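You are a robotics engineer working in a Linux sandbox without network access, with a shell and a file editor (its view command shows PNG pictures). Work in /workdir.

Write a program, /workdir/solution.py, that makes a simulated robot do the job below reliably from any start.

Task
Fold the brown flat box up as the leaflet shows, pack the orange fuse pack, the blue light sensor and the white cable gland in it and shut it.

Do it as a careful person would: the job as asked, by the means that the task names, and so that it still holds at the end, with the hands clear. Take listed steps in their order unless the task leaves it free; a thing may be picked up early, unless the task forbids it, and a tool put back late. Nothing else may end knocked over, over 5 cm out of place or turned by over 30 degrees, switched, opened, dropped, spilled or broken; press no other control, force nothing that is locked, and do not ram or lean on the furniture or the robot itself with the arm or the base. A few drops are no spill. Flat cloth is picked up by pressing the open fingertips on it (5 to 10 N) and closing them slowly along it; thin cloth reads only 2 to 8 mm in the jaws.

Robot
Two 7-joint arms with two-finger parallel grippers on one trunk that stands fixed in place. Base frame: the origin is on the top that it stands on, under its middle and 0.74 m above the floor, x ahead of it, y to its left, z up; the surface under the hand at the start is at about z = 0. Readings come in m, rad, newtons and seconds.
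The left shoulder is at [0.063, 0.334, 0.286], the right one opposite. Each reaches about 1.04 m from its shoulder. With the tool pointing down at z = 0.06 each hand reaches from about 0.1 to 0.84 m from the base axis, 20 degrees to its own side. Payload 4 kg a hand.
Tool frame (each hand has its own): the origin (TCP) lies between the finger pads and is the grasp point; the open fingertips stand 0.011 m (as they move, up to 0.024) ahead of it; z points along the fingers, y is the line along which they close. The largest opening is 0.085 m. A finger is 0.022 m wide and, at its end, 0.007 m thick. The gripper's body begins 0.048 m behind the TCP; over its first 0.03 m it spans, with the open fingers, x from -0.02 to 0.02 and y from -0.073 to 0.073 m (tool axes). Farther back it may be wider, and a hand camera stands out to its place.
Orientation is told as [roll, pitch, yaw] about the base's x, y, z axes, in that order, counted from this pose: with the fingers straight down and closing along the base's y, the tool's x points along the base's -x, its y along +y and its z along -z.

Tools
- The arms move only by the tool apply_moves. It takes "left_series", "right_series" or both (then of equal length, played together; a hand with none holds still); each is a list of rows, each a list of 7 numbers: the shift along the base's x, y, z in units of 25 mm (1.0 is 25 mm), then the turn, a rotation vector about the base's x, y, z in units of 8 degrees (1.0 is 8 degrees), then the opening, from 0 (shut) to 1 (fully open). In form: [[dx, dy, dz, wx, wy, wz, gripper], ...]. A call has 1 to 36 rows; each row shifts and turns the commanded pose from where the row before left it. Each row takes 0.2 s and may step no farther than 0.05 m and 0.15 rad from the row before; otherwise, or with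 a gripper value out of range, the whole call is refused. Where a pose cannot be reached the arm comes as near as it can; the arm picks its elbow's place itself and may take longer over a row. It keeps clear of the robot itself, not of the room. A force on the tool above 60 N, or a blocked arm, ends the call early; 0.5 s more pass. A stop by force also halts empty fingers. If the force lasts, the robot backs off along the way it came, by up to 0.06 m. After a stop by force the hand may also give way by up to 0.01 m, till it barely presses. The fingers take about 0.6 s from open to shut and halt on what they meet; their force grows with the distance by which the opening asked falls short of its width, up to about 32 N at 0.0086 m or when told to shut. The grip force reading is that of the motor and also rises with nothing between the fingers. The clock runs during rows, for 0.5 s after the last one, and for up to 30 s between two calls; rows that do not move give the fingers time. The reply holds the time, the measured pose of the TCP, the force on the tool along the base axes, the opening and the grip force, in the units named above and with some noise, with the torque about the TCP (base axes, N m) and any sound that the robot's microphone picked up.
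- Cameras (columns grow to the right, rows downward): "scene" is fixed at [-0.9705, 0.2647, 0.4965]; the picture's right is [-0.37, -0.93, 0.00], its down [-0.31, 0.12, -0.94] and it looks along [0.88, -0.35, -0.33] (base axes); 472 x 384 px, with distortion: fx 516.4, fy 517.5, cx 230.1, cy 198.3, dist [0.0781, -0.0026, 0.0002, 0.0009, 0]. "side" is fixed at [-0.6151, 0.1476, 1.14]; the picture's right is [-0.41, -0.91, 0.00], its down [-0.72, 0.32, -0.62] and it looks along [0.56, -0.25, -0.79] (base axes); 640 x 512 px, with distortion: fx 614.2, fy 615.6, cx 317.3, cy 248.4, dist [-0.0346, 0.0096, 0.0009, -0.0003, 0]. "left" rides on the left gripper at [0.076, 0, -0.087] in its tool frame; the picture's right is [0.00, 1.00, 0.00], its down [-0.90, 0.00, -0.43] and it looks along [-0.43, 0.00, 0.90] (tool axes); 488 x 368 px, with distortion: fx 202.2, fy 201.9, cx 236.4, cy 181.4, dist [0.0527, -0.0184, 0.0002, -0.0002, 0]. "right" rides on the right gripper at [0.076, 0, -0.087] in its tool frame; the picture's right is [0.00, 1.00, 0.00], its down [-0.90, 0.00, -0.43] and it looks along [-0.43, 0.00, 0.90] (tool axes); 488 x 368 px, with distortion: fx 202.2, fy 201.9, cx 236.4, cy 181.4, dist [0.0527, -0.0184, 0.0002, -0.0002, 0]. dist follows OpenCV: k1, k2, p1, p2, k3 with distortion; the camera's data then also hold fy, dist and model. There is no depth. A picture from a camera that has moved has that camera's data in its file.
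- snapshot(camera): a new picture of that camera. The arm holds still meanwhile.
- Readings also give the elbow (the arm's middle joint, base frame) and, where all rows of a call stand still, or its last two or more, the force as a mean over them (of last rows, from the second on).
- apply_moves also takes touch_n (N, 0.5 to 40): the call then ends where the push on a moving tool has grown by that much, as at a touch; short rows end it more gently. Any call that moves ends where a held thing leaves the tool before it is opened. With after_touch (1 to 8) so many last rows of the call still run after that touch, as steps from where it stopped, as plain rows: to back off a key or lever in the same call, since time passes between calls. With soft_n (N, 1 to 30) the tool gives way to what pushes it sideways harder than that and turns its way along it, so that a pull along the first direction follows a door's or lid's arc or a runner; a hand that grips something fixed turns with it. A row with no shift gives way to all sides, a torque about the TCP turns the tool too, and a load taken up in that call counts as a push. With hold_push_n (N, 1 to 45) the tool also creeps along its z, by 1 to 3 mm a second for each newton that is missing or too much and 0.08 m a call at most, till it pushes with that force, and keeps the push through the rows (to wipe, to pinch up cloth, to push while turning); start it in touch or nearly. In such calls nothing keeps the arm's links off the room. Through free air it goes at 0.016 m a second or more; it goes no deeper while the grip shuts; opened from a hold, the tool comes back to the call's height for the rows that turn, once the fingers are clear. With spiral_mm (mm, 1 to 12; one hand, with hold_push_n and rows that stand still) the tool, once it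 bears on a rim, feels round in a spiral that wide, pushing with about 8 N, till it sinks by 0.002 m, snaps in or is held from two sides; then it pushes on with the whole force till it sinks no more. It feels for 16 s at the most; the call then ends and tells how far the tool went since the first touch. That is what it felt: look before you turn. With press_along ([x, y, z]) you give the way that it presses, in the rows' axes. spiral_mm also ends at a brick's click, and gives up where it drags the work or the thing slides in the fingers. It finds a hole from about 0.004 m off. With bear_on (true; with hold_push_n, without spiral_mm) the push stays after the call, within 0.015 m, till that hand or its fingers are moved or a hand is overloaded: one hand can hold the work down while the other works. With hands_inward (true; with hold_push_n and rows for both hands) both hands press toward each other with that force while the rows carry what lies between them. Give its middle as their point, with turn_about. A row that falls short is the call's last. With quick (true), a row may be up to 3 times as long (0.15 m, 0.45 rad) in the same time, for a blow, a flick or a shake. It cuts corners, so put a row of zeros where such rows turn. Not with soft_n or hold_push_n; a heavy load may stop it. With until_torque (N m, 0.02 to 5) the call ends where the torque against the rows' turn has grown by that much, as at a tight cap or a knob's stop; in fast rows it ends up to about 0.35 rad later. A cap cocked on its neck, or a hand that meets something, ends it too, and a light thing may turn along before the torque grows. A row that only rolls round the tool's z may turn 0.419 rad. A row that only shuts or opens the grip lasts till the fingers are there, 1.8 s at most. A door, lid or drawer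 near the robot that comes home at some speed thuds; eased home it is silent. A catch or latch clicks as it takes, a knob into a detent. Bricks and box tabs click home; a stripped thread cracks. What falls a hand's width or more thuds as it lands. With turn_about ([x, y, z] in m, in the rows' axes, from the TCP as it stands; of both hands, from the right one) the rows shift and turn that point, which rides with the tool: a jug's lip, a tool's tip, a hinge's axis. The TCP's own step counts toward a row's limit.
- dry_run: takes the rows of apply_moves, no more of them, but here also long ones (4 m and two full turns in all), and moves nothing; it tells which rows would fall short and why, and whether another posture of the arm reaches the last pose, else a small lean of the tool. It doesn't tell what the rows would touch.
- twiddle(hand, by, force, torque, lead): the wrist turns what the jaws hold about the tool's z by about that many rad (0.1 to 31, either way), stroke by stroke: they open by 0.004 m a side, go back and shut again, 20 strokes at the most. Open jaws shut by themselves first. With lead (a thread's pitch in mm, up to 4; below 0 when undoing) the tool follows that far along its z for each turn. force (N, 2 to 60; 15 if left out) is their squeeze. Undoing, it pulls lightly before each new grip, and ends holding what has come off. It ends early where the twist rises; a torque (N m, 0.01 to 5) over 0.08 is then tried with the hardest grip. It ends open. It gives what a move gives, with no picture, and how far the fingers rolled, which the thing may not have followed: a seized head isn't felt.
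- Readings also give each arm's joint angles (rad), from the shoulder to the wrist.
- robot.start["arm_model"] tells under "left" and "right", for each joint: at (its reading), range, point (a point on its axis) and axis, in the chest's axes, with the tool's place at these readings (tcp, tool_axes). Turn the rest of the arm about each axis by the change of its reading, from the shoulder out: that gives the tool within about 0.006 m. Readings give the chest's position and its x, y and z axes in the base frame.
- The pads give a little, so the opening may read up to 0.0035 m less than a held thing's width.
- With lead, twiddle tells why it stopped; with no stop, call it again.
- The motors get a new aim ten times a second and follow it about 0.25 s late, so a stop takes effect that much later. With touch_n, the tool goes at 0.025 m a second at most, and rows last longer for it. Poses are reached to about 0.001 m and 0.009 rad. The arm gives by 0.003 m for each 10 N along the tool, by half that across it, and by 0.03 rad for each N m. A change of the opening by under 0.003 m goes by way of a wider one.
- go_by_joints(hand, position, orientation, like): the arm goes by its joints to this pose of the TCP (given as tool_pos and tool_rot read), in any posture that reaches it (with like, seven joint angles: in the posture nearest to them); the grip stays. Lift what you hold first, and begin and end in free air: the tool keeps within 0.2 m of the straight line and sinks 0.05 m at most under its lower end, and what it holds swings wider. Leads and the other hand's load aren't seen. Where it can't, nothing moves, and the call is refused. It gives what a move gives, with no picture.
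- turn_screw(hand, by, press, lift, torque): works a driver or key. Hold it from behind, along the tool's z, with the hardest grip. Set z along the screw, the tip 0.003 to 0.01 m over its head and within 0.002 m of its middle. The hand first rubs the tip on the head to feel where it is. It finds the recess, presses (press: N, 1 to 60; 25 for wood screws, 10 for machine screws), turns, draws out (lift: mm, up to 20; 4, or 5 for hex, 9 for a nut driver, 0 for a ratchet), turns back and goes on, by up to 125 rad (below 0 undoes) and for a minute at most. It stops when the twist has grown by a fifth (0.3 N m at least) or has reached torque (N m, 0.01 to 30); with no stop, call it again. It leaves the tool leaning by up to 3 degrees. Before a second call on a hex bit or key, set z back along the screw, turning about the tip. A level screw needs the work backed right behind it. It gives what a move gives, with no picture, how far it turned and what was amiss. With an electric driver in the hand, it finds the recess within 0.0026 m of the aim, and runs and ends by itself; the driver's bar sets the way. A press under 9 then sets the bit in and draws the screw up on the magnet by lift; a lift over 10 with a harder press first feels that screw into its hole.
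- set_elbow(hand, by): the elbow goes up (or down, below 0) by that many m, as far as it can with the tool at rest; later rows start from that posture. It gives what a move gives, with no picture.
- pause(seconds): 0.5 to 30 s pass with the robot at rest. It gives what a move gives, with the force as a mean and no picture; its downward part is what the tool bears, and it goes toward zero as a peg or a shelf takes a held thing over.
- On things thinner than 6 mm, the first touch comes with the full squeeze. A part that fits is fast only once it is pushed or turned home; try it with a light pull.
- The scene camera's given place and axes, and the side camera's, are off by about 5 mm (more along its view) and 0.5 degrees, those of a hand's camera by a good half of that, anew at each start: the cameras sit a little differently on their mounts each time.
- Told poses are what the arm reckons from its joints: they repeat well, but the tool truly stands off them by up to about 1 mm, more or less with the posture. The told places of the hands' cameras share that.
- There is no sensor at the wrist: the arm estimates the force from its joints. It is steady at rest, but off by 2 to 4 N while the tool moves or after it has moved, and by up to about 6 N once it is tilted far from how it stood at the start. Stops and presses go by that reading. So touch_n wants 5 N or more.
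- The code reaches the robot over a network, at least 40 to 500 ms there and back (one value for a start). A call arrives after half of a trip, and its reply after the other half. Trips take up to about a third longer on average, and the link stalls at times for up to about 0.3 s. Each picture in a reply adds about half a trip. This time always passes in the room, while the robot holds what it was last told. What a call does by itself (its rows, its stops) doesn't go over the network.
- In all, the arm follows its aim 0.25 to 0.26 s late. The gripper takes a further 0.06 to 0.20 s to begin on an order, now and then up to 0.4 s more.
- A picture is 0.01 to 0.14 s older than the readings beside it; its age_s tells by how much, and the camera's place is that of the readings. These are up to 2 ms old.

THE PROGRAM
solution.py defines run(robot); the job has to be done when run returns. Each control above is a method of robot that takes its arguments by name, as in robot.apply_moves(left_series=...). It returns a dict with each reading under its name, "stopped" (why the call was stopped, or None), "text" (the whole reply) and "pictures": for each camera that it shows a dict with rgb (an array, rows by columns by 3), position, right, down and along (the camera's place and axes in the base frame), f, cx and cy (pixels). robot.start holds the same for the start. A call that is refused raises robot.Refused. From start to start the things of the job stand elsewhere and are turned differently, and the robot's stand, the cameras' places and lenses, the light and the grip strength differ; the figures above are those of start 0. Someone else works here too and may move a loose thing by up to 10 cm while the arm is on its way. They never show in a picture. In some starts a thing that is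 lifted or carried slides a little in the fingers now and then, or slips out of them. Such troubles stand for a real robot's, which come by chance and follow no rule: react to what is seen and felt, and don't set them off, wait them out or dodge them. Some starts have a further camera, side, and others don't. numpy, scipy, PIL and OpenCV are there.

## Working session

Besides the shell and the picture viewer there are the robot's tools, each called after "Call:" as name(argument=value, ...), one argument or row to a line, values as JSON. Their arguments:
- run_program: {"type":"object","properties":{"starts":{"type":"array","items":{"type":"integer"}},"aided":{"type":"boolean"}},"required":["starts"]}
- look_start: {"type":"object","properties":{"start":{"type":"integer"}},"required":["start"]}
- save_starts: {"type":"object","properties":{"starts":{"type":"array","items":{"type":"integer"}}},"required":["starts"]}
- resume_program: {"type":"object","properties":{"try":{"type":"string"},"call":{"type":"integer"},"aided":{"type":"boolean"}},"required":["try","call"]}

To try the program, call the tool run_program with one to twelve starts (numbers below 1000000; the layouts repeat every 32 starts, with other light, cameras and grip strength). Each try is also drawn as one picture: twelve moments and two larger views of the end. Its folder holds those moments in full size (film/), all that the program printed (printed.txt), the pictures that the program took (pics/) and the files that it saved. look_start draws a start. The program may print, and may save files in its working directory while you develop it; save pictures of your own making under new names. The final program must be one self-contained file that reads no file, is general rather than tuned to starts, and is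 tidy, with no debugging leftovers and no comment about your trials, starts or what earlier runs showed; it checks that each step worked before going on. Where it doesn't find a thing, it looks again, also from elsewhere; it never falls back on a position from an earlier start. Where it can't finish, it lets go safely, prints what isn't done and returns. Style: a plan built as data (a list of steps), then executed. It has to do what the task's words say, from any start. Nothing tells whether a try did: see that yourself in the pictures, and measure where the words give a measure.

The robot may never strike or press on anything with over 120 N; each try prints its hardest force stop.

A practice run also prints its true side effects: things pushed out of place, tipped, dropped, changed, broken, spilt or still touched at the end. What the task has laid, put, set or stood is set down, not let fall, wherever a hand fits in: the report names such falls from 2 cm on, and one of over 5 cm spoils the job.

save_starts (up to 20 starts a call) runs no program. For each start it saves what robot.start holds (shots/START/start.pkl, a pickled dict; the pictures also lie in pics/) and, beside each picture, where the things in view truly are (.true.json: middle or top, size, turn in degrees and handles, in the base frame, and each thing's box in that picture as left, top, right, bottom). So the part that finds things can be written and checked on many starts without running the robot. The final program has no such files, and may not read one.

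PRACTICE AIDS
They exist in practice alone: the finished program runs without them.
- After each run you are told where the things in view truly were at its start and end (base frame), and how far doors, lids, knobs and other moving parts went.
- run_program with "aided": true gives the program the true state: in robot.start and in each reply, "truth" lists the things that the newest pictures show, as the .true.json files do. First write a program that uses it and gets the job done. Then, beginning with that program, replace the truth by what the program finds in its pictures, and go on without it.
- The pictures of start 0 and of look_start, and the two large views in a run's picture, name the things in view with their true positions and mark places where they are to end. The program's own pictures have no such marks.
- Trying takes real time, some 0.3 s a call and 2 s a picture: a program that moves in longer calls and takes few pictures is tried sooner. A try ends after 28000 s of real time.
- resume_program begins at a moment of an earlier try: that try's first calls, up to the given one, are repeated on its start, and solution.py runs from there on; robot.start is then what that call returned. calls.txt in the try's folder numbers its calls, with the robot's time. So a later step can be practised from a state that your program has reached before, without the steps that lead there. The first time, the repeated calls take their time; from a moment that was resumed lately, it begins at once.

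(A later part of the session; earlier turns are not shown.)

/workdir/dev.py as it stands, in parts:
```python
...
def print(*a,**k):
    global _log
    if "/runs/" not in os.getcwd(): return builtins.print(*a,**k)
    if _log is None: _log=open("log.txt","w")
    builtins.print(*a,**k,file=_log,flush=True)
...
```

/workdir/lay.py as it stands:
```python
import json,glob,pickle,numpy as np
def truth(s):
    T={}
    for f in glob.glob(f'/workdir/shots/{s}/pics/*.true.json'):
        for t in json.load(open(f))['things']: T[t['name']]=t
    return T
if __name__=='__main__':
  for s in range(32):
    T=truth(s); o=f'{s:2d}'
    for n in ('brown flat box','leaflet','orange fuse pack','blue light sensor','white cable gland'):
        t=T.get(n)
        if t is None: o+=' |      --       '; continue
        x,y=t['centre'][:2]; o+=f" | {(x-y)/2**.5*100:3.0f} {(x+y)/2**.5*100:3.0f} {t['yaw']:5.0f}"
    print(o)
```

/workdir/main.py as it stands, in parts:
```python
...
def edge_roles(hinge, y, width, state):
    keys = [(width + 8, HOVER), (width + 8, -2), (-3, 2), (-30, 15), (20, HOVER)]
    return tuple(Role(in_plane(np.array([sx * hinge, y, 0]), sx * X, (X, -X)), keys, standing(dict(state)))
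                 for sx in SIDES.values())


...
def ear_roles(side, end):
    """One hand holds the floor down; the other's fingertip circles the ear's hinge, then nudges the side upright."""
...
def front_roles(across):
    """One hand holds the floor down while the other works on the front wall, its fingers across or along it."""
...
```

```bash
cd /workdir && cat src/4_planner.py src/5_robot.py
```

```text
# ---------------------------------------------------------------- planning

class Room:
    """What stands round the arms: the robot's own posts, the leaflet, and the pegboard behind the bench."""
    WAYS = unit(np.vstack([grid((-1, 0, 1), (-1, 0, 1), (0,))[[0, 1, 2, 3, 5, 6, 7, 8]], Z,
                           [(x, y, z) for x in (-300, 0, 300) for y, z in ((-265, 152.5), (265, 40.5), (0, 300))]]))
    EXTENT = (LEAFLET @ WAYS.T).max(0)

    def __init__(self):
        self.leaflet = self.bench = None
        self.doubt = 40.0
        self.dead_ends = []

    def to_posts(self, points):
        gaps = []
        for start, end, radius in POSTS:
            along = np.clip((points - start) @ (end - start) / norm(end - start) ** 2, 0, 1)
            gaps.append(norm(points - start - along[..., None] * (end - start)) - radius)
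        return np.minimum.reduce(gaps)

    def to_furniture(self, points):
        gaps = np.full(points.shape[:-1], 999.0)
        if self.leaflet is not None:
            gaps = (to_local(self.leaflet, points) @ self.WAYS.T - self.EXTENT).max(-1)
        if self.bench is not None:
            gaps = np.minimum(gaps, BENCH_HALF[1] + 10 - to_local(self.bench, points)[..., 1])
        return gaps - self.doubt

    def gap(self, balls):
        return (np.minimum(self.to_posts(balls.centres) - 6, self.to_furniture(balls.centres)) - balls.radii).min(-1)

    def inside(self, points):
        """How far points are within the edges of the bench."""
        return (BENCH_HALF - np.abs(to_local(self.bench, points)[..., :2])).min(-1)

    def ease(self, hand, q, opening):
        """How far postures are from all limits and obstacles: 0 at one, 1 or more when well clear."""
        balls = body_balls(hand, q, opening)
        own = norm(balls.centres[..., :-10, None, :] - balls.centres[..., None, -8:-5, :]) - balls.radii[:-10, None]
        return np.minimum.reduce([
            (np.minimum(q - JOINT_LOW, JOINT_HIGH - q).min(-1) - 0.05) / 0.25, (q[..., 3] - 0.3) / 0.5,
            (np.abs(q[..., 5]) - 0.1) / 0.25, self.gap(balls) / 35, (own.min((-1, -2)) - 85) / 35,
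            *[norm(q - end) / 0.4 - 1 for arm, end in self.dead_ends if arm == hand]])

    def rough_ease(self, role, hand, places):
        """A quick guess at the ease of each of a role's styles (columns) at many places (rows)."""
        wrists = to_world(places, role.wrists.reshape(-1, 3)).reshape(len(places), *role.wrists.shape)
        reach = norm(wrists - SHOULDER[hand])
        bend = np.arccos(np.clip((reach ** 2 - UPPER_ARM ** 2 - FOREARM ** 2) / (2 * UPPER_ARM * FOREARM), -1, 1))
        ease = np.minimum((JOINT_HIGH[3] - 0.05 - bend) / 0.25, (bend - 0.3) / 0.5).min(-1) * (hand in role.hands)
        i, j = np.nonzero(ease > 0)
        if len(i):
            wrists, ahead = wrists[i, j], role.axes[j, :, :, 2] @ spin(-places[i, 2])
            arms = []
            for swing in (-50, 0, 50):
                elbows = elbow_for(hand, wrists, swing)
                bend = np.arccos(np.clip((unit(wrists - elbows) * ahead).sum(-1), -1, 1))
                centres, radii = arm_balls(hand, elbows, wrists)
                gap = self.gap(Balls(centres[..., 3::2, :], radii[3::2]))
                arms.append(np.minimum((JOINT_HIGH[5] - 0.05 - bend) / 0.25, gap / 35).min(-1))
            palms = Balls(to_world(places[i], role.bulk.centres[j]), role.bulk.radii)
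            ease[i, j] = np.minimum.reduce([ease[i, j], np.max(arms, 0), self.gap(palms) / 35])
        return np.minimum(ease, 1)


class Style(NamedTuple):
    """One way of holding the hand for a motion: gives the pose for the motion's coordinates."""
    pose: Callable
    cost: float = 0.0


class Role:
    """A hand's share of a step: the styles that keep it off the card and the bench, tried at key coordinates."""

    def __init__(self, styles, keys, card=(), touching=6):
        self.keys, self.hands, card = keys, HANDS, dots(card)
        kept = []
        for style in styles:
            poses = [style.pose(*key) for key in keys]
            balls = [hand_balls(pose.opening) for pose in poses]
            palms = np.array([pose.point + b[:, :3] @ pose.axes.T for pose, b in zip(poses, balls)])
            radii = balls[0][:, 3]
            if (Balls(palms[:, touching:], radii[touching:]).gap(card).min() > -1
                    and (palms[:, 6:, 2] - radii[6:]).min() > 2):
                kept.append((style, [p.point for p in poses], [p.axes for p in poses], palms))
        if not kept:
            raise Trouble("no room for the hand")
        self.styles, *arrays = zip(*kept)
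        self.points, self.axes, palms = (np.array(column) for column in arrays)
        self.openings = [pose.opening for pose in poses]
        self.costs = np.array([style.cost for style in self.styles])
        self.wrists = self.points - WRIST_TO_TCP * self.axes[..., 2]
        self.palms = Balls(palms.reshape(len(kept), -1, 3), np.tile(radii, len(keys)))
        big = np.tile(np.isin(np.arange(len(radii)), (0, 8, 9, 13, 15, 18, 20)), len(keys))
        self.bulk = Balls(self.palms.centres[:, big], self.palms.radii[big])


@cache
def hands_ease(first, second):
    """For each pair of two roles' styles, how well the hands keep clear of each other."""
    return np.array([(second.bulk.gap(Balls(centres, first.bulk.radii)) - 4) / 30 for centres in first.bulk.centres])


class Trial(NamedTuple):
    """A role played by one hand in one style, from the posture q on."""
    hand: str
    role: Role
    style: Style
    q: np.ndarray
    swept: Balls
    ease: float
    cost: float


class Choice(NamedTuple):
    trials: tuple
    ease: float
    worth: float


def trials(room, role, hand, place, q_now, loose):
    """The best ways for a hand to play a role, found by following the arm through the keys."""
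    rough = room.rough_ease(role, hand, place[None])[0]
    best = [i for i in np.argsort(role.costs - rough) if rough[i] > 0][:48]
    if not best:
        return []
    way, swing, flip = grid(best, np.arange(-75, 76, 25), (1, -1)).T
    way = way.astype(int)
    points, axes = to_world(place, role.points)[way], spin(place[2]) @ role.axes[way]
    first = q = postures(hand, points[:, 0], axes[:, 0], swing, flip)
    ease, swept = np.ones(len(q)), []
    cost = role.costs[way] + np.abs(swing) / 600 + norm(q - q_now) / 60
    for k, opening in enumerate(role.openings):
        for share in (1 / 4, 1 / 3, 1 / 2, 1, 1) if k else (0,):
            q = follow(hand, q, points[:, k], axes[:, k], share)
            ease = np.minimum(ease, room.ease(hand, q, opening))
        swept.append(body_balls(hand, q, opening))
        ok = ease > 0
        if not ok.any():
            return []
        way, first, q, ease, cost, points, axes = (a[ok] for a in (way, first, q, ease, cost, points, axes))
        swept = [Balls(balls.centres[ok], balls.radii) for balls in swept]
    swept = joined(swept)
    cost = cost + 0.3 * (swept.gap(loose) < 0)
    found = []
    for i in np.argsort(cost - ease):
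        if sum(trial.style is role.styles[way[i]] for trial in found) < 4:
            found.append(Trial(hand, role, role.styles[way[i]], first[i], Balls(swept.centres[i], swept.radii),
                               ease[i], cost[i]))
    return found


def choose(room, roles, place, joints, loose, hands=HANDS):
    """The hands, styles and postures that play one or two roles best at a place, or None."""
    options = []
    for order in itertools.permutations(hands, len(roles)):
        columns = [trials(room, role, hand, place, joints[hand], loose) for role, hand in zip(roles, order)]
        for team in itertools.product(*columns):
            ease = min(trial.ease for trial in team)
            options.append(Choice(team, ease, ease - sum(trial.cost for trial in team)))
    best = None
    for option in sorted(options, key=lambda option: -option.worth):
        if best and option.worth <= best.worth:
            break
        ease = option.ease
        if len(roles) == 2:
            a, b = option.trials
            if hands_ease(*roles)[a.role.styles.index(a.style), b.role.styles.index(b.style)] <= 0:
                continue
            ease = min(ease, (a.swept.gap(b.swept) - 4) / 30)
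        if ease > 0 and (not best or option.worth - option.ease + ease > best.worth):
            best = Choice(option.trials, ease, option.worth - option.ease + ease)
    return best


def rough_worth(room, roles, places):
    """A quick guess at how well one or two roles can be played at many places; -inf where not at all."""
    best = np.full(len(places), -np.inf)
    for order in itertools.permutations(HANDS, len(roles)):
        rows, tables = np.arange(len(places)), []
        for role, hand in zip(roles, order):
            table = room.rough_ease(role, hand, places[rows]) if len(rows) else np.zeros((0, len(role.styles)))
            ok = table.max(1) > 0
            rows, tables = rows[ok], [t[ok] for t in tables + [table]]
        ease, cost = tables[0], roles[0].costs
        if len(roles) == 2:
            ease = np.minimum(np.minimum(ease[:, :, None], tables[1][:, None]), hands_ease(*roles))
            cost = cost[:, None] + roles[1].costs
        worth = np.where(ease > 0, ease - cost, -np.inf).reshape(len(rows), cost.size).max(1)
        best[rows] = np.maximum(best[rows], worth)
    return best


class Airspace:
    """Where one arm may travel, among the room, the card and other bodies."""

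    def __init__(self, room, hand, opening, card, bodies):
        self.room, self.hand, self.opening, self.bodies = room, hand, opening, bodies
        self.card = cKDTree(card)
        self.random = np.random.default_rng()

    def freedom(self, q):
        balls = body_balls(self.hand, q, self.opening)
        near = self.card.query(balls.centres, distance_upper_bound=100)[0]
        low = (np.minimum(near - 15, balls.centres[..., 2] - 60) - balls.radii).min(-1)
        return np.minimum.reduce([low, self.room.gap(balls) - 5, balls.gap(self.bodies) - 15])

    def postures_near(self, q):
        """Postures scattered round the given ones that are free, with the fingers pointing downward."""
        q = q + self.random.normal(size=q.shape) * self.random.choice([0.12, 0.25, 0.5, 0.9], (len(q), 1))
        _, _, tcp, axes, _ = links(self.hand, q)
        q = q[(axes[:, 2, 2] < -0.4) & (tcp[:, 2] < 650) & (self.room.ease(self.hand, q, self.opening) > 0)]
        return q[self.freedom(q) > 8] if len(q) else q

    def free(self, ends, a, b):
        """Whether straight joint moves are free; near the given ends they may be as tight as those are."""
        q = a[..., None, :] + (b - a)[..., None, :] * np.linspace(0, 1, 24)[:, None]
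        least = (self.freedom(ends) - 2 + 25 * norm(q[..., None, :] - ends)).min(-1)
        return (self.freedom(q) > np.minimum(0, least)).all(-1)

    def route(self, start, goal):
        """Postures that lead from one posture to another by straight joint moves, or None."""
        free = partial(self.free, np.array([start, goal]))
        if free(start, goal):
            return [goal]
        vias = self.postures_near(start + (goal - start) * self.random.uniform(-0.2, 1.2, (1200, 1)).clip(0, 1))[:200]
        if not len(vias):
            return None
        out, back = vias[free(start, vias)], vias[free(vias, goal)]
        length = norm(out - start)[:, None] + cdist(out, back) + norm(back - goal)
        for i, j in zip(*np.unravel_index(np.argsort(length, None)[:400], length.shape)):
            if free(out[i], back[j]):
                return [out[i], goal] if (out[i] == back[j]).all() else [out[i], back[j], goal]
        return None

    def way_out(self, start, work):
        """A route to the nearest posture that is well clear of some work, or None."""
        q = self.postures_near(np.tile(start, (3000, 1)))
        q = q[body_balls(self.hand, q, self.opening).gap(work) > 45]
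        if not len(q):
            return None
        q = q[np.argsort(norm(q - start))[:240]]
        q = q[np.argsort(~self.free(start[None], start, q), kind="stable")]
        return next(filter(None, (self.route(start, goal) for goal in q[::1 + len(q) // 8])), None)


# ---------------------------------------------------------------- driving the robot

FEELING = {"speed": 5, "touch_n": 12}


class Arms:
    """The calls that move the arms, with a record of where each hand is told to be."""

    def __init__(self, robot):
        self.robot, self.readings = robot, robot.start
        self.aim = {hand: self.pose(hand) for hand in HANDS}
        self.carrying, self.clicks = False, 0

    def pose(self, hand):
        axes = Rotation.from_euler("xyz", self.readings[f"{hand}_tool_rot"]).as_matrix() @ TOOL_DOWN
        return Pose(1000 * np.array(self.readings[f"{hand}_tool_pos"]), axes,
                    min(OPEN, 1000 * self.readings[f"{hand}_gripper_width"]))

    def force(self, hand):
        return np.array(self.readings[f"{hand}_wrist_force"])

    def joints(self):
        return {hand: np.array(self.readings[f"{hand}_joint angles"]) for hand in HANDS}

    def balls(self, hand):
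        return body_balls(hand, self.joints()[hand], self.pose(hand).opening)

    def call(self, control, **arguments):
        try:
            self.readings = getattr(self.robot, control)(**arguments)
        except self.robot.Refused as refusal:
            raise Refusal(f"the robot refused: {refusal}") from None
        self.clicks += self.readings["text"].count("click")
        stop = self.readings["stopped"] or ("out of reach" in self.readings["text"] and "a pose was out of reach")
        if stop:
            self.take_stock()
        return stop

    def take_stock(self):
        """Takes the hands to be told to be where they are."""
        self.aim = {hand: self.pose(hand)._replace(opening=self.aim[hand].opening) for hand in HANDS}

    def pause(self, seconds):
        self.call("pause", seconds=seconds)

    def move(self, paths, speed, **options):
        """Takes hands through their poses, in step with each other, at so many mm a row."""
        ahead = [{**self.aim, **dict(zip(paths, poses))} for poses in zip(*paths.values())]
        restarts = 0
        while ahead:
            ahead = [row for a, b in zip([self.aim] + ahead, ahead) for row in self.split(a, b, speed)]
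            rows = ahead[:36]
            series = {f"{hand}_series": [self.row(a[hand], b[hand]) for a, b in zip([self.aim] + rows, rows)]
                      for hand in HANDS if hand in paths or restarts}
            stop = self.call("apply_moves", **series, **options)
            if not stop:
                self.aim, ahead = rows[-1], ahead[36:]
            elif "left the tool" in stop and not self.carrying and restarts < 6:
                ahead, restarts = ahead[int(re.search(r"row (\d+)", stop)[1]) - 1:], restarts + 1
            else:
                raise Trouble(stop)

    @staticmethod
    def split(start, end, speed):
        turns = {hand: rotvec(end[hand].axes @ start[hand].axes.T) for hand in HANDS}
        count = int(np.ceil(max(1, *[max(norm(end[hand].point - start[hand].point) / speed, norm(turns[hand]) / 0.13)
                                     for hand in HANDS]) - 1e-6))
        return [{hand: Pose(start[hand].point + share * (end[hand].point - start[hand].point),
                            cv2.Rodrigues(share * turns[hand])[0] @ start[hand].axes,
                            start[hand].opening + share * (end[hand].opening - start[hand].opening))
                 for hand in HANDS} for share in np.arange(1, count) / count] + [end]

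    @staticmethod
    def row(start, end):
        return np.r_[(end.point - start.point) / 25, np.degrees(rotvec(end.axes @ start.axes.T)) / 8,
                     np.clip(end.opening / OPEN, 0, 1)].tolist()

    def travel(self, hand, posture):
        """Goes by the joints to a posture, in hops that stay near their straight lines."""
        start, route = self.joints()[hand], [posture]
        while route:
            _, _, tcp, axes, _ = links(hand, np.linspace(start, route[0], 9))
            if norm(tcp - np.linspace(tcp[0], tcp[-1], 9)).max() > 120 or tcp[:, 2].min() < tcp[::8, 2].min() - 25:
                route.insert(0, (start + route[0]) / 2)
                continue
            start = route.pop(0)
            stop = self.call("go_by_joints", hand=hand, position=(tcp[-1] / 1000).tolist(), like=start.tolist(),
                             orientation=Rotation.from_matrix(axes[-1] @ TOOL_DOWN).as_euler("xyz").tolist())
            if stop:
                raise Trouble(stop)
            self.aim = {**self.aim, hand: Pose(tcp[-1], axes[-1], self.aim[hand].opening)}

    def open_to(self, openings):
        paths = {hand: [self.aim[hand]._replace(opening=opening)] for hand, opening in openings.items()
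                 if abs(opening - self.aim[hand].opening) > 0.5}
        if paths:
            self.move(paths, 10)

    def to_height(self, hand, height, **options):
        """Takes a hand's fingertips straight up or down to a height, as far as they will go."""
        with suppress(Trouble):
            self.move({hand: [self.aim[hand].shifted(Z * (height - tip_of(self.aim[hand])[2]))]}, 10, **options)

    def withdraw(self):
        """Lets go of whatever is held, down on what lies below, and lifts the hands straight up."""
        carrying, self.carrying = self.carrying, False
        for hand in HANDS:
            if self.aim[hand].opening < self.pose(hand).opening - 3:
                if carrying:
                    self.to_height(hand, 6, touch_n=7)
                with suppress(Trouble):
                    self.open_to({hand: min(OPEN, self.pose(hand).opening + 16)})
            if tip_of(self.pose(hand))[2] < 105:
                self.to_height(hand, 125)
        self.take_stock()


class Worker:
    """A hand at work in its chosen style, in a frame that stands at a place."""

    def __init__(self, arms, trial, place):
        self.arms, self.hand, self.style, self.place = arms, trial.hand, trial.style, place
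        self.hover = trial.role.keys[0]
        self.bias = ORIGIN

    def poses(self, path):
        return [self.style.pose(*coordinates).at(self.place) for coordinates in path]

    def go(self, *path, speed=6, **options):
        self.arms.move({self.hand: self.poses(path)}, speed, **options)

    def feel(self, *path):
        """Goes through air that ought to be free, and stops if it is not."""
        self.go(*path, **FEELING)

    def tare(self):
        self.bias = self.arms.force(self.hand)

    def force(self):
        return self.arms.force(self.hand) - self.bias

    def give(self):
        """How far the hand stands off from where it is told to be."""
        return self.arms.pose(self.hand).point - self.arms.aim[self.hand].point

    def way(self, start, end):
        """The direction from one set of coordinates to another."""
        a, b = self.poses([start, end])
        return unit(b.point - a.point)

    def press(self, newtons):
        """Bears straight down with a force; the hand has to be in touch or nearly."""
        for _ in range(7):
            force = self.force()
            miss = Z * newtons - force
            if miss[2] < 0.1 * newtons and np.abs(miss).max() < 4:
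                return
            softness = np.clip(self.give()[2] / force[2], 0.3, 1.1) if force[2] > 5 else 0.35
            step = -miss * [0.45, 0.45, softness]
            self.arms.move({self.hand: [self.arms.aim[self.hand].shifted(step * min(1, 14 / norm(step)))]}, 4)
        if self.force()[2] < 0.7 * newtons:
            raise Trouble("the hand finds nothing firm to press on")


def together(workers, paths, speed, **options):
    workers[0].arms.move({worker.hand: worker.poses(path) for worker, path in zip(workers, paths)}, speed, **options)
```

```bash
cd /workdir && cat src/6_job.py src/8_plan.py fake.py devjob.py
```

```text
# ---------------------------------------------------------------- the job's state, and getting to the work

def apart(a, b):
    """How far two places are from each other, a degree counting as 3 mm."""
    return np.hypot(norm((a - b)[..., :2]), 3 * wrap((a - b)[..., 2]))


@cache
def viewpoints(height, away_from=None):
    """The role of holding the hand's camera over a frame's origin, turned away from a given azimuth."""
    def style(azimuth, tilt, aside):
        axes = lean(X, tilt) @ facing(X)
        camera = height * np.array([np.tan(np.radians(8 + tilt)), aside, 1])
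        pose = Pose(camera - axes @ CAMERA_AT, axes, 0.0).at((0, 0, azimuth))
        return Style(lambda: pose, abs(tilt) / 80 + abs(aside) / 2)

    return Role([style(*option) for option in grid(np.arange(0, 360, 30), (-20, 0, 20), (-0.4, 0, 0.4))
                 if away_from is None or abs(wrap(option[0] - away_from)) >= 110], [()])


class Job:
    """What is known of the box, the parts and the room, kept up to date by looking."""

    def __init__(self, robot):
        self.robot, self.arms, self.room = robot, Arms(robot), Room()
        self.cameras = {name: Camera(name, picture) for name, picture in robot.start["pictures"].items()}
        self.fixed = [name for name in self.cameras if name not in HANDS]
        self.place, self.angles, self.measured = None, {}, {}
        self.parts = {}

    def card(self):
        return np.zeros((0, 3)) if self.place is None else to_world(self.place, card_points(self.angles))

    def loose(self):
        """The parts that lie on the bench, each as a ball."""
        return {name: dots([*place[:2], 5], np.hypot(*PARTS[name].size[:2]) / 2 + 5)
                for name, place in self.parts.items() if not self.lies_in_box(name)}

    def choose(self, roles, place, hands=HANDS):
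        return choose(self.room, roles, place, self.arms.joints(), joined([dots(()), *self.loose().values()]), hands)

    def airspace(self, hand):
        return Airspace(self.room, hand, self.arms.pose(hand).opening, self.card(), self.arms.balls(OTHER[hand]))

    def travel(self, hand, route):
        """Follows a route, if there is one and the robot takes it; else its next posture is shunned from then on."""
        for posture in route or ():
            try:
                self.arms.travel(hand, posture)
            except Refusal:
                self.room.dead_ends.append((hand, posture))
                return False
        return bool(route)

    def step_aside(self, hand, work):
        return any(self.travel(hand, self.airspace(hand).way_out(self.arms.joints()[hand], work)) for _ in range(2))

    def bring(self, choice, busy=dots(())):
        """Takes the chosen hands to their first keys, and an idle arm out of their way and of a busy space.

        Tells whether it could; a posture that was not reached is shunned from then on.
        """
        arms, goals = self.arms, {trial.hand: trial for trial in choice.trials}
        work = joined([trial.swept for trial in choice.trials] + [busy])
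        arms.open_to({hand: min(arms.aim[hand].opening, goals[hand].role.openings[0] if hand in goals else 0)
                      for hand in HANDS})
        waiting = list(goals)
        for _ in range(8):
            hand = waiting[0]
            if OTHER[hand] not in goals and arms.balls(OTHER[hand]).gap(work) < 25:
                if not self.step_aside(OTHER[hand], work):
                    self.step_aside(hand, arms.balls(OTHER[hand])._replace(radii=arms.balls(hand).radii + 120))
                continue
            routes = ((hand, self.airspace(hand).route(arms.joints()[hand], goals[hand].q)) for hand in waiting
                      if body_balls(hand, goals[hand].q, 0).gap(arms.balls(OTHER[hand])) > 0)
            hand, route = next((found for found in routes if found[1]), (hand, None))
            if self.travel(hand, route):
                waiting.remove(hand)
            elif self.room.ease(hand, goals[hand].q, 0) < -0.9:
                break
            elif not route:
                way = body_balls(hand, np.linspace(arms.joints()[hand], goals[hand].q, 6), 0)
                way = Balls(way.centres.reshape(-1, 3), np.tile(way.radii, 6))
                if not self.step_aside(OTHER[hand], way):
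                    self.step_aside(OTHER[hand], goals[hand].swept)
                waiting = [hand] + [other for other in goals if other != hand]
            if not waiting:
                arms.open_to({hand: trial.role.openings[0] for hand, trial in goals.items()})
                return True
        self.room.dead_ends.append((waiting[0], goals[waiting[0]].q))
        return False

    def view(self, name, picture=None):
        bodies = [self.arms.balls(hand) for hand in HANDS] + [dots(list(SHOULDER.values()), 100)]
        bodies += [dots(np.linspace(a, b, int(1.2 * norm(b - a) / radius) + 2), radius) for a, b, radius in POSTS]
        if self.arms.carrying:
            bodies += [dots(tip_of(self.arms.pose(hand), -8 * Z), 38) for hand in HANDS]
        body = joined(bodies)
        view = View(self.cameras[name], picture or self.robot.snapshot(camera=name)["pictures"][name],
                    Balls(body.centres, body.radii + 4))
        view.ignore_leaflet(self.room.leaflet)
        return view

    def from_above(self, place, height, hands=HANDS):
        """Takes a hand's camera over a place and gives its view; asked again, one from another side."""
        place, azimuth = np.array([place[0], place[1], 0.0]), None
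        sight = dots([place + Z * share * height for share in (0.3, 0.6)], 70)
        for _ in range(2):
            choices = (self.choose([viewpoints(height, azimuth)], place, hands) for _ in range(4))
            choice = next((choice for choice in choices if not choice or self.bring(choice, sight)), None)
            if not choice:
                return
            hand = choice.trials[0].hand
            azimuth = round(np.degrees(np.arctan2(*self.arms.pose(hand).axes[1::-1, 0])))
            yield self.view(hand)

    def note_furniture(self, views):
        leaflet = find_leaflet(views, self.place)
        if leaflet is not None:
            for view in views:
                view.ignore_leaflet(leaflet)
            bench = find_bench(views, leaflet, np.vstack([to_world(leaflet, LEAFLET), *SHOULDER.values(), self.place]))
            if bench is not None:
                self.room.leaflet, self.room.bench = leaflet, bench

    def note_parts(self, views, names, within=np.inf):
        """Takes over where views show parts, the clearest view counting; gives the doubts of those seen."""
        doubts = {}
        for name in names:
            others = dots([place * [1, 1, 0] for other, place in self.parts.items() if other != name], 24)
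            before = self.parts.get(name)
            finds = [find for view in views for find in find_part(view, name)
                     if self.room.inside(find.place) > -10 and dots(find.place * [1, 1, 0]).gap(others) > 0
                     and (before is None or norm((find.place - before)[:2]) < within)]
            if finds:
                place, doubts[name] = min(finds, key=lambda find: find.doubt)
                if before is None or within == np.inf or norm((place - before)[:2]) > 1.5 * doubts[name]:
                    self.parts[name] = place
        return doubts

    def survey(self):
        """Finds the blank, the furniture and the parts, and learns how the cameras sit on their mounts."""
        views = [self.view(name, picture) for name, picture in self.robot.start["pictures"].items()]
        further = (view for y in (-300, 0, 300) for view in self.from_above((450, y), 520))
        while (place := find_blank(views)) is None:
            views.append(next(further, None))
            if not views[-1]:
                raise Trouble("the flat box is nowhere to be seen")
        self.place = place
        self.note_furniture(views)
        for height in (430, 480, 380):
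            middle = to_world(self.place, 40 * Y[None])[0]
            views = [view for hand in HANDS for view in self.from_above(middle, height, [hand])]
            views += [self.view(name) for name in self.fixed]
            for camera in self.cameras.values():
                camera.mount = np.zeros(6)
            place = find_blank(views)
            fit = fit_box(views, self.place if place is None else place, {}, calibrate=True)
            self.place = fit.place
            self.note_furniture(views)
            if fit.share > 0.6 and self.room.bench is not None:
                break
        else:
            raise Trouble("the flat box and the bench cannot be made out")
        self.room.doubt = 12.0
        self.note_parts(views, PARTS)
        for name in PARTS:
            if name not in self.parts:
                self.find_again(name)

    def believe(self, fit):
        """Takes over the box's place from a fit that deserves it; tells whether it did."""
        sure = fit.share > 0.55 and (fit.doubt < 4.5 or apart(fit.place, self.place) < 8)
        if sure:
            self.place = fit.place
        return sure

    def glance(self, hands):
        """Brings the places of the box and the parts up to date from where hands are; tells whether it could."""
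        views = [self.view(hand) for hand in hands]
        self.note_parts(views, self.loose(), 160)
        return self.believe(locate_box(views, self.place, self.angles))

    def find_box(self):
        """Makes sure of the box's place from above."""
        views = [self.view(name) for name in self.fixed]
        for view in self.from_above(self.place, 420):
            views.append(view)
            starts = self.place + grid((0, -150, 150), (0, -150, 150), [0])
            if any(self.believe(locate_box(views, start, self.angles)) for start in starts):
                return
        raise Trouble("the box cannot be made out")

    def check(self, folds):
        """Measures hinges, from further sides when in doubt; tells whether each stands in its range."""
        usual = {name: angles[1] for name, angles in folds.items()}
        views = [self.view(hand) for hand in HANDS]
        further = self.from_above(to_world(self.place, card_points({**self.angles, **usual}, folds)).mean(0), 350)
        while True:
            angles = {**self.angles, **usual}
            for _ in range(2):
                measured, lead = measure_hinges(views, locate_box(views, self.place, angles).place, angles, list(folds))
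                angles.update({name: usual[name] if abs(angle - usual[name]) < 7 else angle
                               for name, angle in measured.items()})
            self.angles, self.measured = {name: angle for name, angle in angles.items() if angle > 12}, measured
            right = all(low <= measured[name] <= high for name, (low, _, high) in folds.items())
            sure = self.believe(locate_box(views, self.place, self.angles)) and lead > 150
            view = None if sure and (right or len(views) > 2) else next(further, None)
            if not view:
                return right
            views.append(view)

    def begin(self, roles, path=()):
        """Gets hands to the start of roles on the box, clears parts out of their way, and makes sure of the box."""
        for _ in range(8):
            planned, choice = self.place, self.choose(roles, self.place)
            if not choice:
                raise Trouble("the hands do not reach the work")
            zone = joined([trial.swept for trial in choice.trials] + [dots(self.card(), -25)]
                          + [dots(to_world(place, card_points(self.angles)[::3]), 12) for place in path])
            if self.clear_away(zone):
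                continue
            dome = grid((-60, 60), (-110, 0, 110, 220), (80,))
            if not self.bring(choice, dots(to_world([self.place, *path], dome), 105)):
                continue
            if not self.glance([trial.hand for trial in choice.trials]):
                self.find_box()
                if apart(planned, self.place) < 20 and not self.bring(choice):
                    continue
            if apart(planned, self.place) < 20 and not self.in_the_way(zone):
                workers = [Worker(self.arms, trial, self.place) for trial in choice.trials]
                together(workers, [[worker.hover] for worker in workers], 20)
                return workers
        raise Trouble("the hands do not get to the work")

    def in_the_way(self, zone):
        return [name for name, ball in self.loose().items() if ball.gap(zone) < 0]

    def clear_away(self, zone):
        """Puts the parts that lie in a zone on free spots of the bench; tells whether there were any."""
        names = self.in_the_way(zone)
        for name in names:
            spots = to_world(self.room.bench, grid(*[np.arange(70 - half, half - 69, 29) for half in BENCH_HALF], [0]))
            others = joined([dots(())] + [ball for other, ball in self.loose().items() if other != name])
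            balls = Balls(spots[:, None] + Z * 10, np.array([40.0]))
            room = np.minimum(balls.gap(joined([zone, dots(self.card()[::3])])), 200)
            worth = room - 0.3 * norm(spots - self.parts[name] * [1, 1, 0])
            worth[(room < 20) | (balls.gap(others) < 25) | (self.room.gap(balls) < 80)] = -np.inf
            for _ in range(12):
                spot = spots[np.argmax(worth)]
                if np.isfinite(worth.max()) and self.plan_lift(name, [self.parts[name], spot + Z * self.parts[name][2]]):
                    self.shift_part(name, lambda: spot + Z * self.parts[name][2])
                    break
                worth[norm(spots - spot) < 70] = -np.inf
            else:
                raise Trouble(f"there is no free spot for the {name}")
        return bool(names)

    def plan_lift(self, name, ends):
        try:
            return self.choose([lifting(PARTS[name], ends, self.card())], ORIGIN)
        except Trouble:
            return None

    def find_again(self, name):
        """Looks for a part from above where it was, then all over the bench."""
        middles = [self.parts[name]] if name in self.parts else []
        middles += [self.place, *sorted(to_world(self.room.bench, grid((-460, -150, 150, 460), (-170, 130), [0])),
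                                        key=lambda middle: norm((middle - self.place)[:2]))]
        if not any(self.note_parts([view], [name]) for middle in middles for view in self.from_above(middle, 380)):
            raise Trouble(f"the {name} is nowhere to be seen")

    def reach_for(self, name, target):
        """Takes a hand over a part till a close look bears its place out; gives the hand and the ends of its way."""
        for _ in range(6):
            ends = [self.parts[name], target()]
            choice = self.plan_lift(name, ends)
            if not choice:
                raise Trouble(f"no hand can take the {name} to its place")
            if not self.bring(choice):
< truncated lines 283-373 >
... (60 if move_anyway else 20)]
        for _ in range(25):
            if not len(places) or best[0] > 0.45:
                break
            there = self.choose(roles, places[0])
            if there and there.ease > best[0] and self.choose([sliding(self, places[0])], self.place):
                best = there.ease, places[0]
            places = places[apart(places, places[0]) > 45]
        if best[1] is not None:
            (carry_box if handles(self) else drag_blank)(self, best[1])


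# ---------------------------------------------------------------- the plan

class Step(NamedTuple):
    """What to do and the hands' roles in it; it either folds hinges to (least, usual, most) degrees or packs a part."""
    name: str
    roles: Callable
    act: Callable
    folds: dict = {}
    clicks: int = 0
    part: str = ""

    def demand(self, job):
        return self.roles(job), {name: angles[1] for name, angles in self.folds.items()}

    def done(self, job):
        return job.lies_in_box(self.part) if self.part else job.check(self.folds) and job.arms.clicks >= self.clicks


PLAN = [
    Step("fold the sides up", lambda job: edge_roles(96.5, 0, 51.5, ()),
         partial(fold_pair, panel="side", width=51.5, newtons=27, angle=166),
         {"left side": (74, 87, 115), "right side": (74, 87, 115)}),
    *[Step(f"turn the {side} {end} ear in", lambda job, key=(side, end): ear_roles(*key), fold_ear,
           {f"{side} {end} ear": (66, 84, 120)}) for end in ("back", "front") for side in SIDES],
    Step("crease the front wall", lambda job: front_roles(False), curl_front,
         {"front wall": (-10, 17, 60), "wall top": (45, 65, 110)}),
    Step("roll the inner wall in and lock its tabs", lambda job: front_roles(True), lock_front,
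         {"front wall": (76, 90, 110), "wall top": (50, 90, 130), "inner wall": (50, 90, 130)}, clicks=1),
    Step("fold the lid's wings", lambda job: edge_roles(92.2, 215, 43.8, frozen(TRAY)),
         partial(fold_pair, panel="wing", width=43.8, newtons=25, angle=168),
         {"left wing": (82, 98, 135), "right wing": (82, 98, 135)}),
    Step("fold the lid's flap", lambda job: flap_roles(), fold_flap, {"flap": (44, 60, 115)}),
    Step("fold the back wall up", lambda job: back_wall_roles(), fold_back_wall, {"back wall": (24, 37, 90)}),
    *[Step(f"pack the {name}", partial(packing_roles, name=name), partial(pack, name=name), part=name) for name in PARTS],
    Step("shut the lid", lambda job: shutting_roles(), shut_lid, {"back wall": (78, 89, 105), "lid": (85, 93, 110)}),
]


def carry_out(job, steps):
    """Does the first of the steps and checks it, with up to five attempts; tells whether it worked."""
    step = steps[0]
    job.room.dead_ends.clear()
    for attempt in range(5):
        try:
            try:
                demands = [coming.demand(job) for coming in steps[:6]]
                job.settle(demands, move_anyway=attempt >= 2)
                step.act(job, demands[0][0])
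            except Trouble as trouble:
                print(f"{step.name}: {trouble}")
                job.arms.withdraw()
            if step.done(job):
                return True
            print(f"{step.name}: not yet as it should be")
        except Trouble as trouble:
            print(f"{step.name}, while checking: {trouble}")
            job.arms.withdraw()
    return False


def run(robot):
    job, steps = Job(robot), list(PLAN)
    try:
        job.survey()
        while steps and carry_out(job, steps):
            print("done:", steps.pop(0).name)
    except Trouble as trouble:
        print(trouble)
    job.arms.withdraw()
    if steps:
        print("not done:", "; ".join(step.name for step in steps))
"""kinematic stand-in for the robot: tests the planner on all layouts"""
import sys,time,pickle,traceback
import main; from main import *
from lay import truth
np.set_printoptions(precision=0,suppress=True,linewidth=200)
ST=np.array([[1,-1],[1,1]])/2**.5
def st(p): return np.r_[ST@p[:2],wrap(p[2])]
def pl(t): return np.array([1000*t['centre'][0],1000*t['centre'][1],t['yaw']])
class Fake:
    class Refused(Exception): pass
    def __init__(s,n):
        s.start=pickle.load(open(f'shots/{n}/start.pkl','rb')); s.q={h:np.array(s.start[h+'_joint angles']) for h in HANDS}
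        s.w={h:85. for h in HANDS}; s.cmd={h:links(h,s.q[h])[2:4] for h in HANDS}; s.t=0; s.held=0; s.worst={}; s.job=None
        s.start={**s.start,**s.read()}
    def read(s):
        r={'stopped':None,'text':'','clock':s.t}
        for h in HANDS:
            p,R=s.cmd[h]; r.update({h+'_tool_pos':p/1000,h+'_tool_rot':Rotation.from_matrix(R@TOOL_DOWN).as_euler('xyz'),h+'_gripper_width':max(s.w[h],s.held)/1000,h+'_wrist_force':[0,0,0],h+'_joint angles':s.q[h]})
        return r
    def watch(s,h):
        b=body_balls(h,s.q[h],s.w[h]); o=OTHER[h]
        for k,v in (('joint',100*np.minimum(s.q[h]-JOINT_LOW,JOINT_HIGH-s.q[h]).min()),('room',s.job.room.gap(b)+s.job.room.doubt),('arms',b.gap(body_balls(o,s.q[o],s.w[o])))):
            s.worst[k]=round(min(s.worst.get(k,99),v))
    def apply_moves(s,**k):
        for h in HANDS:
            for row in k.get(h+'_series',[]):
                assert norm(np.array(row[:3]))<=2 and norm(np.array(row[3:6]))*8<=8.59
                p,R=s.cmd[h]; s.cmd[h]=p+25*np.array(row[:3]),cv2.Rodrigues(np.radians(8*np.array(row[3:6])))[0]@R; s.w[h]=85*row[6]
                for _ in range(2): s.q[h]=follow(h,s.q[h],*s.cmd[h],1)
            s.watch(h)
        s.t+=0.8+0.2*len(next(v for v in k.values() if isinstance(v,list))); return s.read()
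    def pause(s,seconds): s.t+=seconds+.3; return s.read()
    def go_by_joints(s,hand,position,orientation,like):
        s.t+=1.5+np.abs(s.q[hand]-like).max(); s.q[hand]=np.array(like); s.cmd[hand]=links(hand,s.q[hand])[2:4]; s.watch(hand); return s.read()
Worker.press=lambda s,n:None
ROOMS=pickle.load(open('rooms.pkl','rb'))
class FJob(Job):
    def view(s,*a): return None
    def glance(s,h): s.robot.t+=.5*len(h); return True
    def note_parts(s,v,names,*a): return {n:1 for n in names}
    def check(s,folds):
        if s.acted: s.angles={**s.angles,**{n:a[1] for n,a in folds.items()}}
        ok,s.acted=s.acted,False; return ok
    acted=False
    def survey(s):
        R=ROOMS[s.n]; s.robot.job=s; s.place=R['box']; s.room.leaflet=R['leaflet']; s.room.bench=R['bench']; s.parts=dict(R['parts']); s.room.doubt=12
    def shift_part(s,name,target,boxed=False):
        s.robot.held=PARTS[name].size[1]; a=s.parts[name]; h=super().shift_part(name,target,boxed); s.robot.held=0; s.arms.readings=s.robot.read()
        if not boxed: s.say('   park',name,st(a),st(s.parts[name]),h); s.count['park']+=1
        return h
    def begin(s,roles,path=()):
        w=super().begin(roles,path); c=s.last
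        if len(path): s.count['slide']+=1
        else: s.acted=True
        s.say('   ', 'slide to '+str(st(path[-1])) if len(path) else 'at '+str(st(s.place)),f'ease {c.ease:.2f}',[(t.hand[0],t.role.styles.index(t.style),round(t.cost,2)) for t in c.trials]); 
        if not len(path): s.count['ease']=round(min(s.count['ease'],c.ease),2)
        return w
    def bring(s,c,*a):
        s.last=c; ok=super().bring(c,*a); s.arms.clicks=2
        if not ok: s.count['nobring']=s.count.get('nobring',0)+1; s.say('    no way')
        return ok
def trial(n,verbose):
    r=Fake(n); job=FJob(r); job.n=n; job.count=dict(park=0,slide=0,ease=1); job.say=(lambda *a:print(*a,flush=True)) if verbose else lambda *a:None
    main.print=job.say; job.survey(); steps=list(PLAN); t0=time.time()
    while steps:
        job.say(steps[0].name,f't={r.t:.0f} cpu={time.time()-t0:.0f}')
        if not carry_out(job,steps): break
        steps.pop(0)
    print(n,'OK' if not steps else 'FAIL '+steps[0].name,job.count,r.worst,f't={r.t:.0f} cpu={time.time()-t0:.0f}',flush=True)
if __name__=='__main__':
    v=sys.argv[1]=='-v'
    for n in sys.argv[1+v:]:
        try: trial(int(n),v)
        except Exception: print(n,'CRASH',traceback.format_exc())
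import sys,os,time,pickle,glob,builtins,traceback,shutil
import main; from main import *
np.set_printoptions(precision=1,suppress=True,linewidth=250)
ST=np.array([[1,-1],[1,1]])/2**.5
def st(p): return np.r_[ST@p[:2],wrap(p[2])].round()
def pl(t): return np.array([1000*t['centre'][0],1000*t['centre'][1],t['yaw']])
def df(a,b): e=a-b; e[2]=wrap(e[2]); return e
ALIAS={'lid flap':'flap','left lid wing':'left wing','right lid wing':'right wing','':'box'}
SHORT={n:''.join(w[0] for w in n.split()) if ' ' in n else n for n in PANELS}
LOG=None
def log(*a):
    global LOG
    if LOG is None: LOG=open('log.txt','w')
    builtins.print(*a,file=LOG,flush=True)
class Tap:
    """passes calls on, logs them, keeps the truth"""
    def __init__(s,r):
        s.r=r; s.start=r.start; s.Refused=r.Refused; s.n=0; s.T={}; s.fresh=set(); s.job=None; s.was={}; s.note(r.start); s.clock=0
    def note(s,o):
        t=o.get('truth') or []
        if isinstance(t,dict): t=t.get('things',t)
        s.fresh=set()
        for x in t:
            n=x['name'].replace('brown flat box','').strip(); n=ALIAS.get(n,n); s.T[n]=x; s.fresh.add(n)
    def angles(s): return {n:s.T[n]['now'] for n in PANELS if n in s.T and 'now' in s.T[n]}
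    def __getattr__(s,name):
        def f(**k):
            s.n+=1
            try: o=getattr(s.r,name)(**k)
            except s.Refused as e: log(f'   #{s.n} {name} REFUSED',e,{a:np.round(b,3).tolist() if a in('like','position','orientation') else '' for a,b in k.items()},{h:q.round(3).tolist() for h,q in s.job.arms.joints().items()}); raise
            s.note(o); j=s.job; s.clock=o.get('clock',s.clock)
            line=f'   #{s.n} t{s.clock:.0f} {name[:5]} '+k.get('camera','')
            box=pl(s.T['box']) if 'box' in s.T else j.place if j.place is not None else ORIGIN
            if name!='snapshot':
                j.arms.readings=o
                for h in HANDS:
                    F=spin(-box[2])@j.arms.force(h)
                    if h+'_series' in k or k.get('hand')==h: line+=f" {h[0]}{to_local(box,tip_of(j.arms.pose(h)))} w{j.arms.pose(h).opening:.0f} F{F.round()}"
                    elif norm(F)>8: line+=f' ({h[0]}F{F.round()})'
                odd=[l for l in o['text'].split('\n') if not l.startswith(('left_','right_','chest','clock','stops so far')) and 'joints allow' not in l]
                if odd: line+=' !! '+' | '.join(odd)[:230]
            now=s.angles()
            if 'box' in s.T: now.update(X=box[0],Y=box[1],yaw=box[2],tilt=s.T['box']['tilt'])
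            for n,a in now.items():
                if abs(a-s.was.get(n,0))>1.5: line+=f' {SHORT.get(n,n)}={a:.0f}'; s.was[n]=a
            log(line); return o
        return f
ROOMS=pickle.load(open('/workdir/rooms.pkl','rb'))
MH=main.measure_hinges
class DevJob(Job):
    cheat=()
    def view(s,name,picture=None):
        n=0 if picture else s.robot.n+1
        picture=picture or s.robot.snapshot(camera=name)['pictures'][name]
        r=s.arms.readings
        s.record.append(dict(call=n,name=name,picture={k:v for k,v in picture.items() if k!='rgb'},readings={k:v for k,v in r.items() if k not in('pictures','truth','text')},
            carrying=s.arms.carrying,truth=dict(s.robot.T),fresh=s.robot.fresh,angles=dict(s.angles),place=s.place,step=s.step,why=sys._getframe(1).f_code.co_name+'<'+sys._getframe(2).f_code.co_name+'<'+sys._getframe(3).f_code.co_name+'<'+sys._getframe(4).f_code.co_name))
        pickle.dump(s.record,open('views.pkl','wb'))
        return super().view(name,picture)
    def note_furniture(s,views):
        super().note_furniture(views); R=ROOMS[s.layout]
        log('  leaflet err',None if s.room.leaflet is None else df(s.room.leaflet,R['leaflet']),'bench err',None if s.room.bench is None else df(s.room.bench,R['bench']))
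    def note_parts(s,views,names,within=np.inf):
        was=dict(s.parts); seen=super().note_parts(views,names,within); T=s.robot.T
        for n in seen:
            if s.parts[n] is was.get(n): continue
            if n in T: e=df(s.parts[n],pl(T[n])); e[2]=wrap(2*e[2])/2; log('  part',n,'err',e,'doubt',round(seen[n],1))
            else: log('  part',n,s.parts[n],'moved',None if n not in was else round(norm((was[n]-s.parts[n])[:2])),'doubt',round(seen[n],1))
        return seen
    def survey(s):
        super().survey()
        log('  survey err',df(s.place,ROOMS[s.layout]['box']),'mounts',{n:c.mount for n,c in s.cameras.items()})
    def believe(s,fit):
        was=s.place; ok=super().believe(fit)
        log(f'  fit {ok} n{fit.found} sh{fit.share:.2f} d{fit.doubt:.1f} moved',df(fit.place,was),*(['err',df(fit.place,pl(s.robot.T['box']))] if 'box' in s.robot.T else []))
        return ok
    def check(s,folds):
        def spy(*a):
            m,lead=MH(*a); t=s.robot.angles(); log('  hinges',{SHORT[n]:(round(float(m[n])),t.get(n)) for n in m},'lead',round(lead)); return m,lead
        main.measure_hinges=spy
        ok=super().check(folds); log('  check',ok)
        return ok
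    def bring(s,c,*a):
        log(f'  bring ease {c.ease:.2f} box {st(s.place)}',[(t.hand[0],t.role.styles.index(t.style),round(float(t.cost),2),'z',(t.role.axes[t.role.styles.index(t.style),0,:,2]).round(2).tolist(),'x',(t.role.axes[t.role.styles.index(t.style),0,:,0]).round(1).tolist()) for t in c.trials])
        ok=super().bring(c,*a)
        if not ok: log('  BRING FAILED')
        return ok
def go(robot,cheat=('box','parts','room'),resume=None,steps=None):
    shutil.copy('/workdir/main.py','main_copy.py'); os.makedirs('st',exist_ok=True); t0=time.time()
    def say(*a): log('>>',*a); builtins.print(*a)
    main.print=say
    tap=Tap(robot); layout=int(os.getcwd().split('start')[-1].split('_')[0])%32
    if resume:
        S=pickle.load(open(glob.glob(f'/workdir/runs/{resume[0]}*/st/{resume[1]}.pkl')[0],'rb'))
        job=DevJob.__new__(DevJob); job.__dict__.update(S['job']); job.robot=tap; tap.n=resume[1]; tap.T={**S['T'],**tap.T}
        job.arms=Arms.__new__(Arms); job.arms.clicks=0; job.arms.__dict__.update(S['arms']); job.room.__dict__.setdefault('dead_ends',[]); job.__dict__.setdefault('measured',{}); job.arms.robot=tap; k=S['k']
    else: job=DevJob(tap); k=0
    tap.job=job; job.cheat=cheat if tap.T else (); job.layout=layout; job.record=[]; job.step='survey'
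    try:
        if not resume: job.survey()
        while k<(len(PLAN) if steps is None else steps):
            pickle.dump(dict(job={a:b for a,b in job.__dict__.items() if a not in('robot','arms','record')},arms={a:b for a,b in job.arms.__dict__.items() if a!='robot'},T=tap.T,k=k),open(f'st/{tap.n}.pkl','wb'))
            job.step=PLAN[k].name; log(f'== {k} {job.step} call {tap.n} t{tap.clock:.0f} wall {time.time()-t0:.0f}')
            if not carry_out(job,PLAN[k:]): say('GAVE UP at',job.step); break
            k+=1
    except Trouble as t: say('TROUBLE',t)
    except Exception: say('CRASH',traceback.format_exc())
    log(f'== end {k} call {tap.n} t{tap.clock:.0f} wall {time.time()-t0:.0f}')
```

```bash
cd /workdir && sed -n 278,385p src/6_job.py
```

```text
            ends = [self.parts[name], target()]
            choice = self.plan_lift(name, ends)
            if not choice:
                raise Trouble(f"no hand can take the {name} to its place")
            if not self.bring(choice):
                continue
            hand = Worker(self.arms, choice.trials[0], ORIGIN)
            doubt = self.note_parts([self.view(hand.hand)], [name]).get(name)
            if doubt is None:
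                self.find_again(name)
                continue
            seen = self.parts[name] - Z * 180 * round((self.parts[name][2] - ends[0][2]) / 180)
            if apart(ends[0], seen) < (45 if doubt < 5 else 12):
                ends[0] = self.parts[name] = seen
                return hand, ends
        raise Trouble(f"the {name} does not stay where it was seen")

    def shift_part(self, name, target, boxed=False):
        """Sets a part down on the bench or in the box, at the place that target() gives; gives the hand used."""
        arms, width = self.arms, PARTS[name].size[1]
        for _ in range(5):
            hand, ends = self.reach_for(name, target)
            hand.go((0, 70, width + 24), speed=20)
            hand.feel((0, GRIP_HEIGHT, width + 24))
            hand.go((0, GRIP_HEIGHT, 0))
            try:
                arms.carrying = True
                hold_fast(hand, [(share, None, 0) for share in np.linspace(0, 1, 7)], 18)
                if boxed and not (self.glance([hand.hand]) and apart(ends[1], target()) < 45):
                    raise Trouble("the box is no longer where it was")
                ends[1] = target()
                set_down(hand, 1, CARD * boxed)
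                self.parts[name] = ends[1]
                return hand.hand
            except Trouble as trouble:
                print(f"moving the {name}: {trouble}")
            if holds(hand):
                way = [(share, HOVER, 0) for share in np.linspace(1, 0, 13)]
                nearest = np.argmin([norm(pose.point - arms.pose(hand.hand).point) for pose in hand.poses(way)])
                hand.go(*way[min(nearest + 1, 12):], speed=18)
                set_down(hand, 0, 0)
                self.find_box()
            else:
                self.parts[name] = arms.pose(hand.hand).point * [1, 1, 0]
                arms.withdraw()
                self.find_again(name)
        raise Trouble(f"the {name} does not stay in the fingers")

    def lies_in_box(self, name):
        return (np.abs(to_local(self.place, self.parts[name])[:2]) < (80, 66)).all()

    def berth(self, places, angles):
        """How far the box, folded so and at these places, is from the furniture, the posts and the bench's edge."""
        card = np.vstack([card_points(angles)[::9], *[PANELS[n].corners @ R.T + t for n, (R, t) in fold(angles).items()]])
        gaps = self.room.inside(to_world(places, np.vstack([PANELS["floor"].corners, 215 * Y]))).min(1) - 10
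        on = np.nonzero(gaps > -60)[0]
        points = to_world(places[on], card)
        gaps[on] = np.minimum.reduce([gaps[on], self.room.to_furniture(points).min(1) - 5,
                                      self.room.to_posts(points[:, card[:, 2] > 8]).min(1, initial=99) - 10])
        return gaps

    def stations(self, demands):
        """Places that the box can slide to, best first for the coming steps, with how well each suits them."""
        steps = np.arange(-630, 631, 30)
        places = self.place + grid(steps, steps, np.arange(-90, 91, 10) if handles(self) else [0])
        places = places[self.room.inside(places * [1, 1, 0]) > 90]
        least = min(0, self.berth(self.place[None], self.angles)[0] - 3)
        for share in (1, 0.5, 0.25, 0.75, 0.12, 0.37, 0.62, 0.87):
            places = places[self.berth(between(self.place, places, share), self.angles) > least * (1 - share ** 3)]
        cramped = np.maximum(220 - self.room.to_posts(places * [1, 1, 0] + 80 * Z), 0) + np.maximum(100 - places[:, 0], 0)
        worth = -apart(places, self.place) / (1500 if handles(self) else 500) - cramped / 200
        for ball in self.loose().values():
            near = cdist(to_world(places, card_points(self.angles)[::25]).reshape(-1, 3), ball.centres) < 60
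            worth -= 0.15 * near.reshape(len(places), -1).any(1)
        alive, angles = np.arange(len(places)), self.angles
        for k, (roles, folds) in enumerate(demands if handles(self) else demands[:1]):
            angles = {**angles, **folds}
            alive = alive[self.berth(places[alive], angles) > 0]
            rough = rough_worth(self.room, roles, places[alive])
            alive, rough = alive[np.isfinite(rough)], rough[np.isfinite(rough)]
            worth[alive] += 0.7 ** k * (0.8 + rough)
            if k == 0:
                able = alive
            alive = alive[np.argsort(-worth[alive])[:600]]
        able = able[np.argsort(-worth[able])]
        return places[able], worth[able]

    def settle(self, demands, move_anyway=False):
        """Slides the box to a better place, unless the hands can do the next step well where it is."""
        roles, folds = demands[0]
        here = self.berth(self.place[None], {**self.angles, **folds})[0] > -8 and self.choose(roles, self.place)
        if here and here.ease > 0.3 and not move_anyway:
            return
        best = (here.ease + 0.1 if here and not move_anyway else 0, None)
        places, _ = self.stations(demands)
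        places = places[apart(places, self.place) > (60 if move_anyway else 20)]
        for _ in range(25):
            if not len(places) or best[0] > 0.45:
                break
            there = self.choose(roles, places[0])
            if there and there.ease > best[0] and self.choose([sliding(self, places[0])], self.place):
                best = there.ease, places[0]
            places = places[apart(places, places[0]) > 45]
        if best[1] is not None:
            (carry_box if handles(self) else drag_blank)(self, best[1])
```

```bash
cd /workdir && cat > t6.py <<'E'
import main; from main import *
import traceback
for name,f in (('edge',lambda:edge_roles(96.5,0,51.5,())),('ear',lambda:ear_roles('left','back')),('earf',lambda:ear_roles('right','front')),('curl',lambda:front_roles(False)),('lock',lambda:front_roles(True))):
    try: print(name,[len(r.styles) for r in f()])
    except Exception as e: print(name,repr(e))
E
python t6.py
```

```text
edge [10, 10]
ear [100, 10]
earf [100, 10]
curl [112, 10]
lock [112, 10]
```

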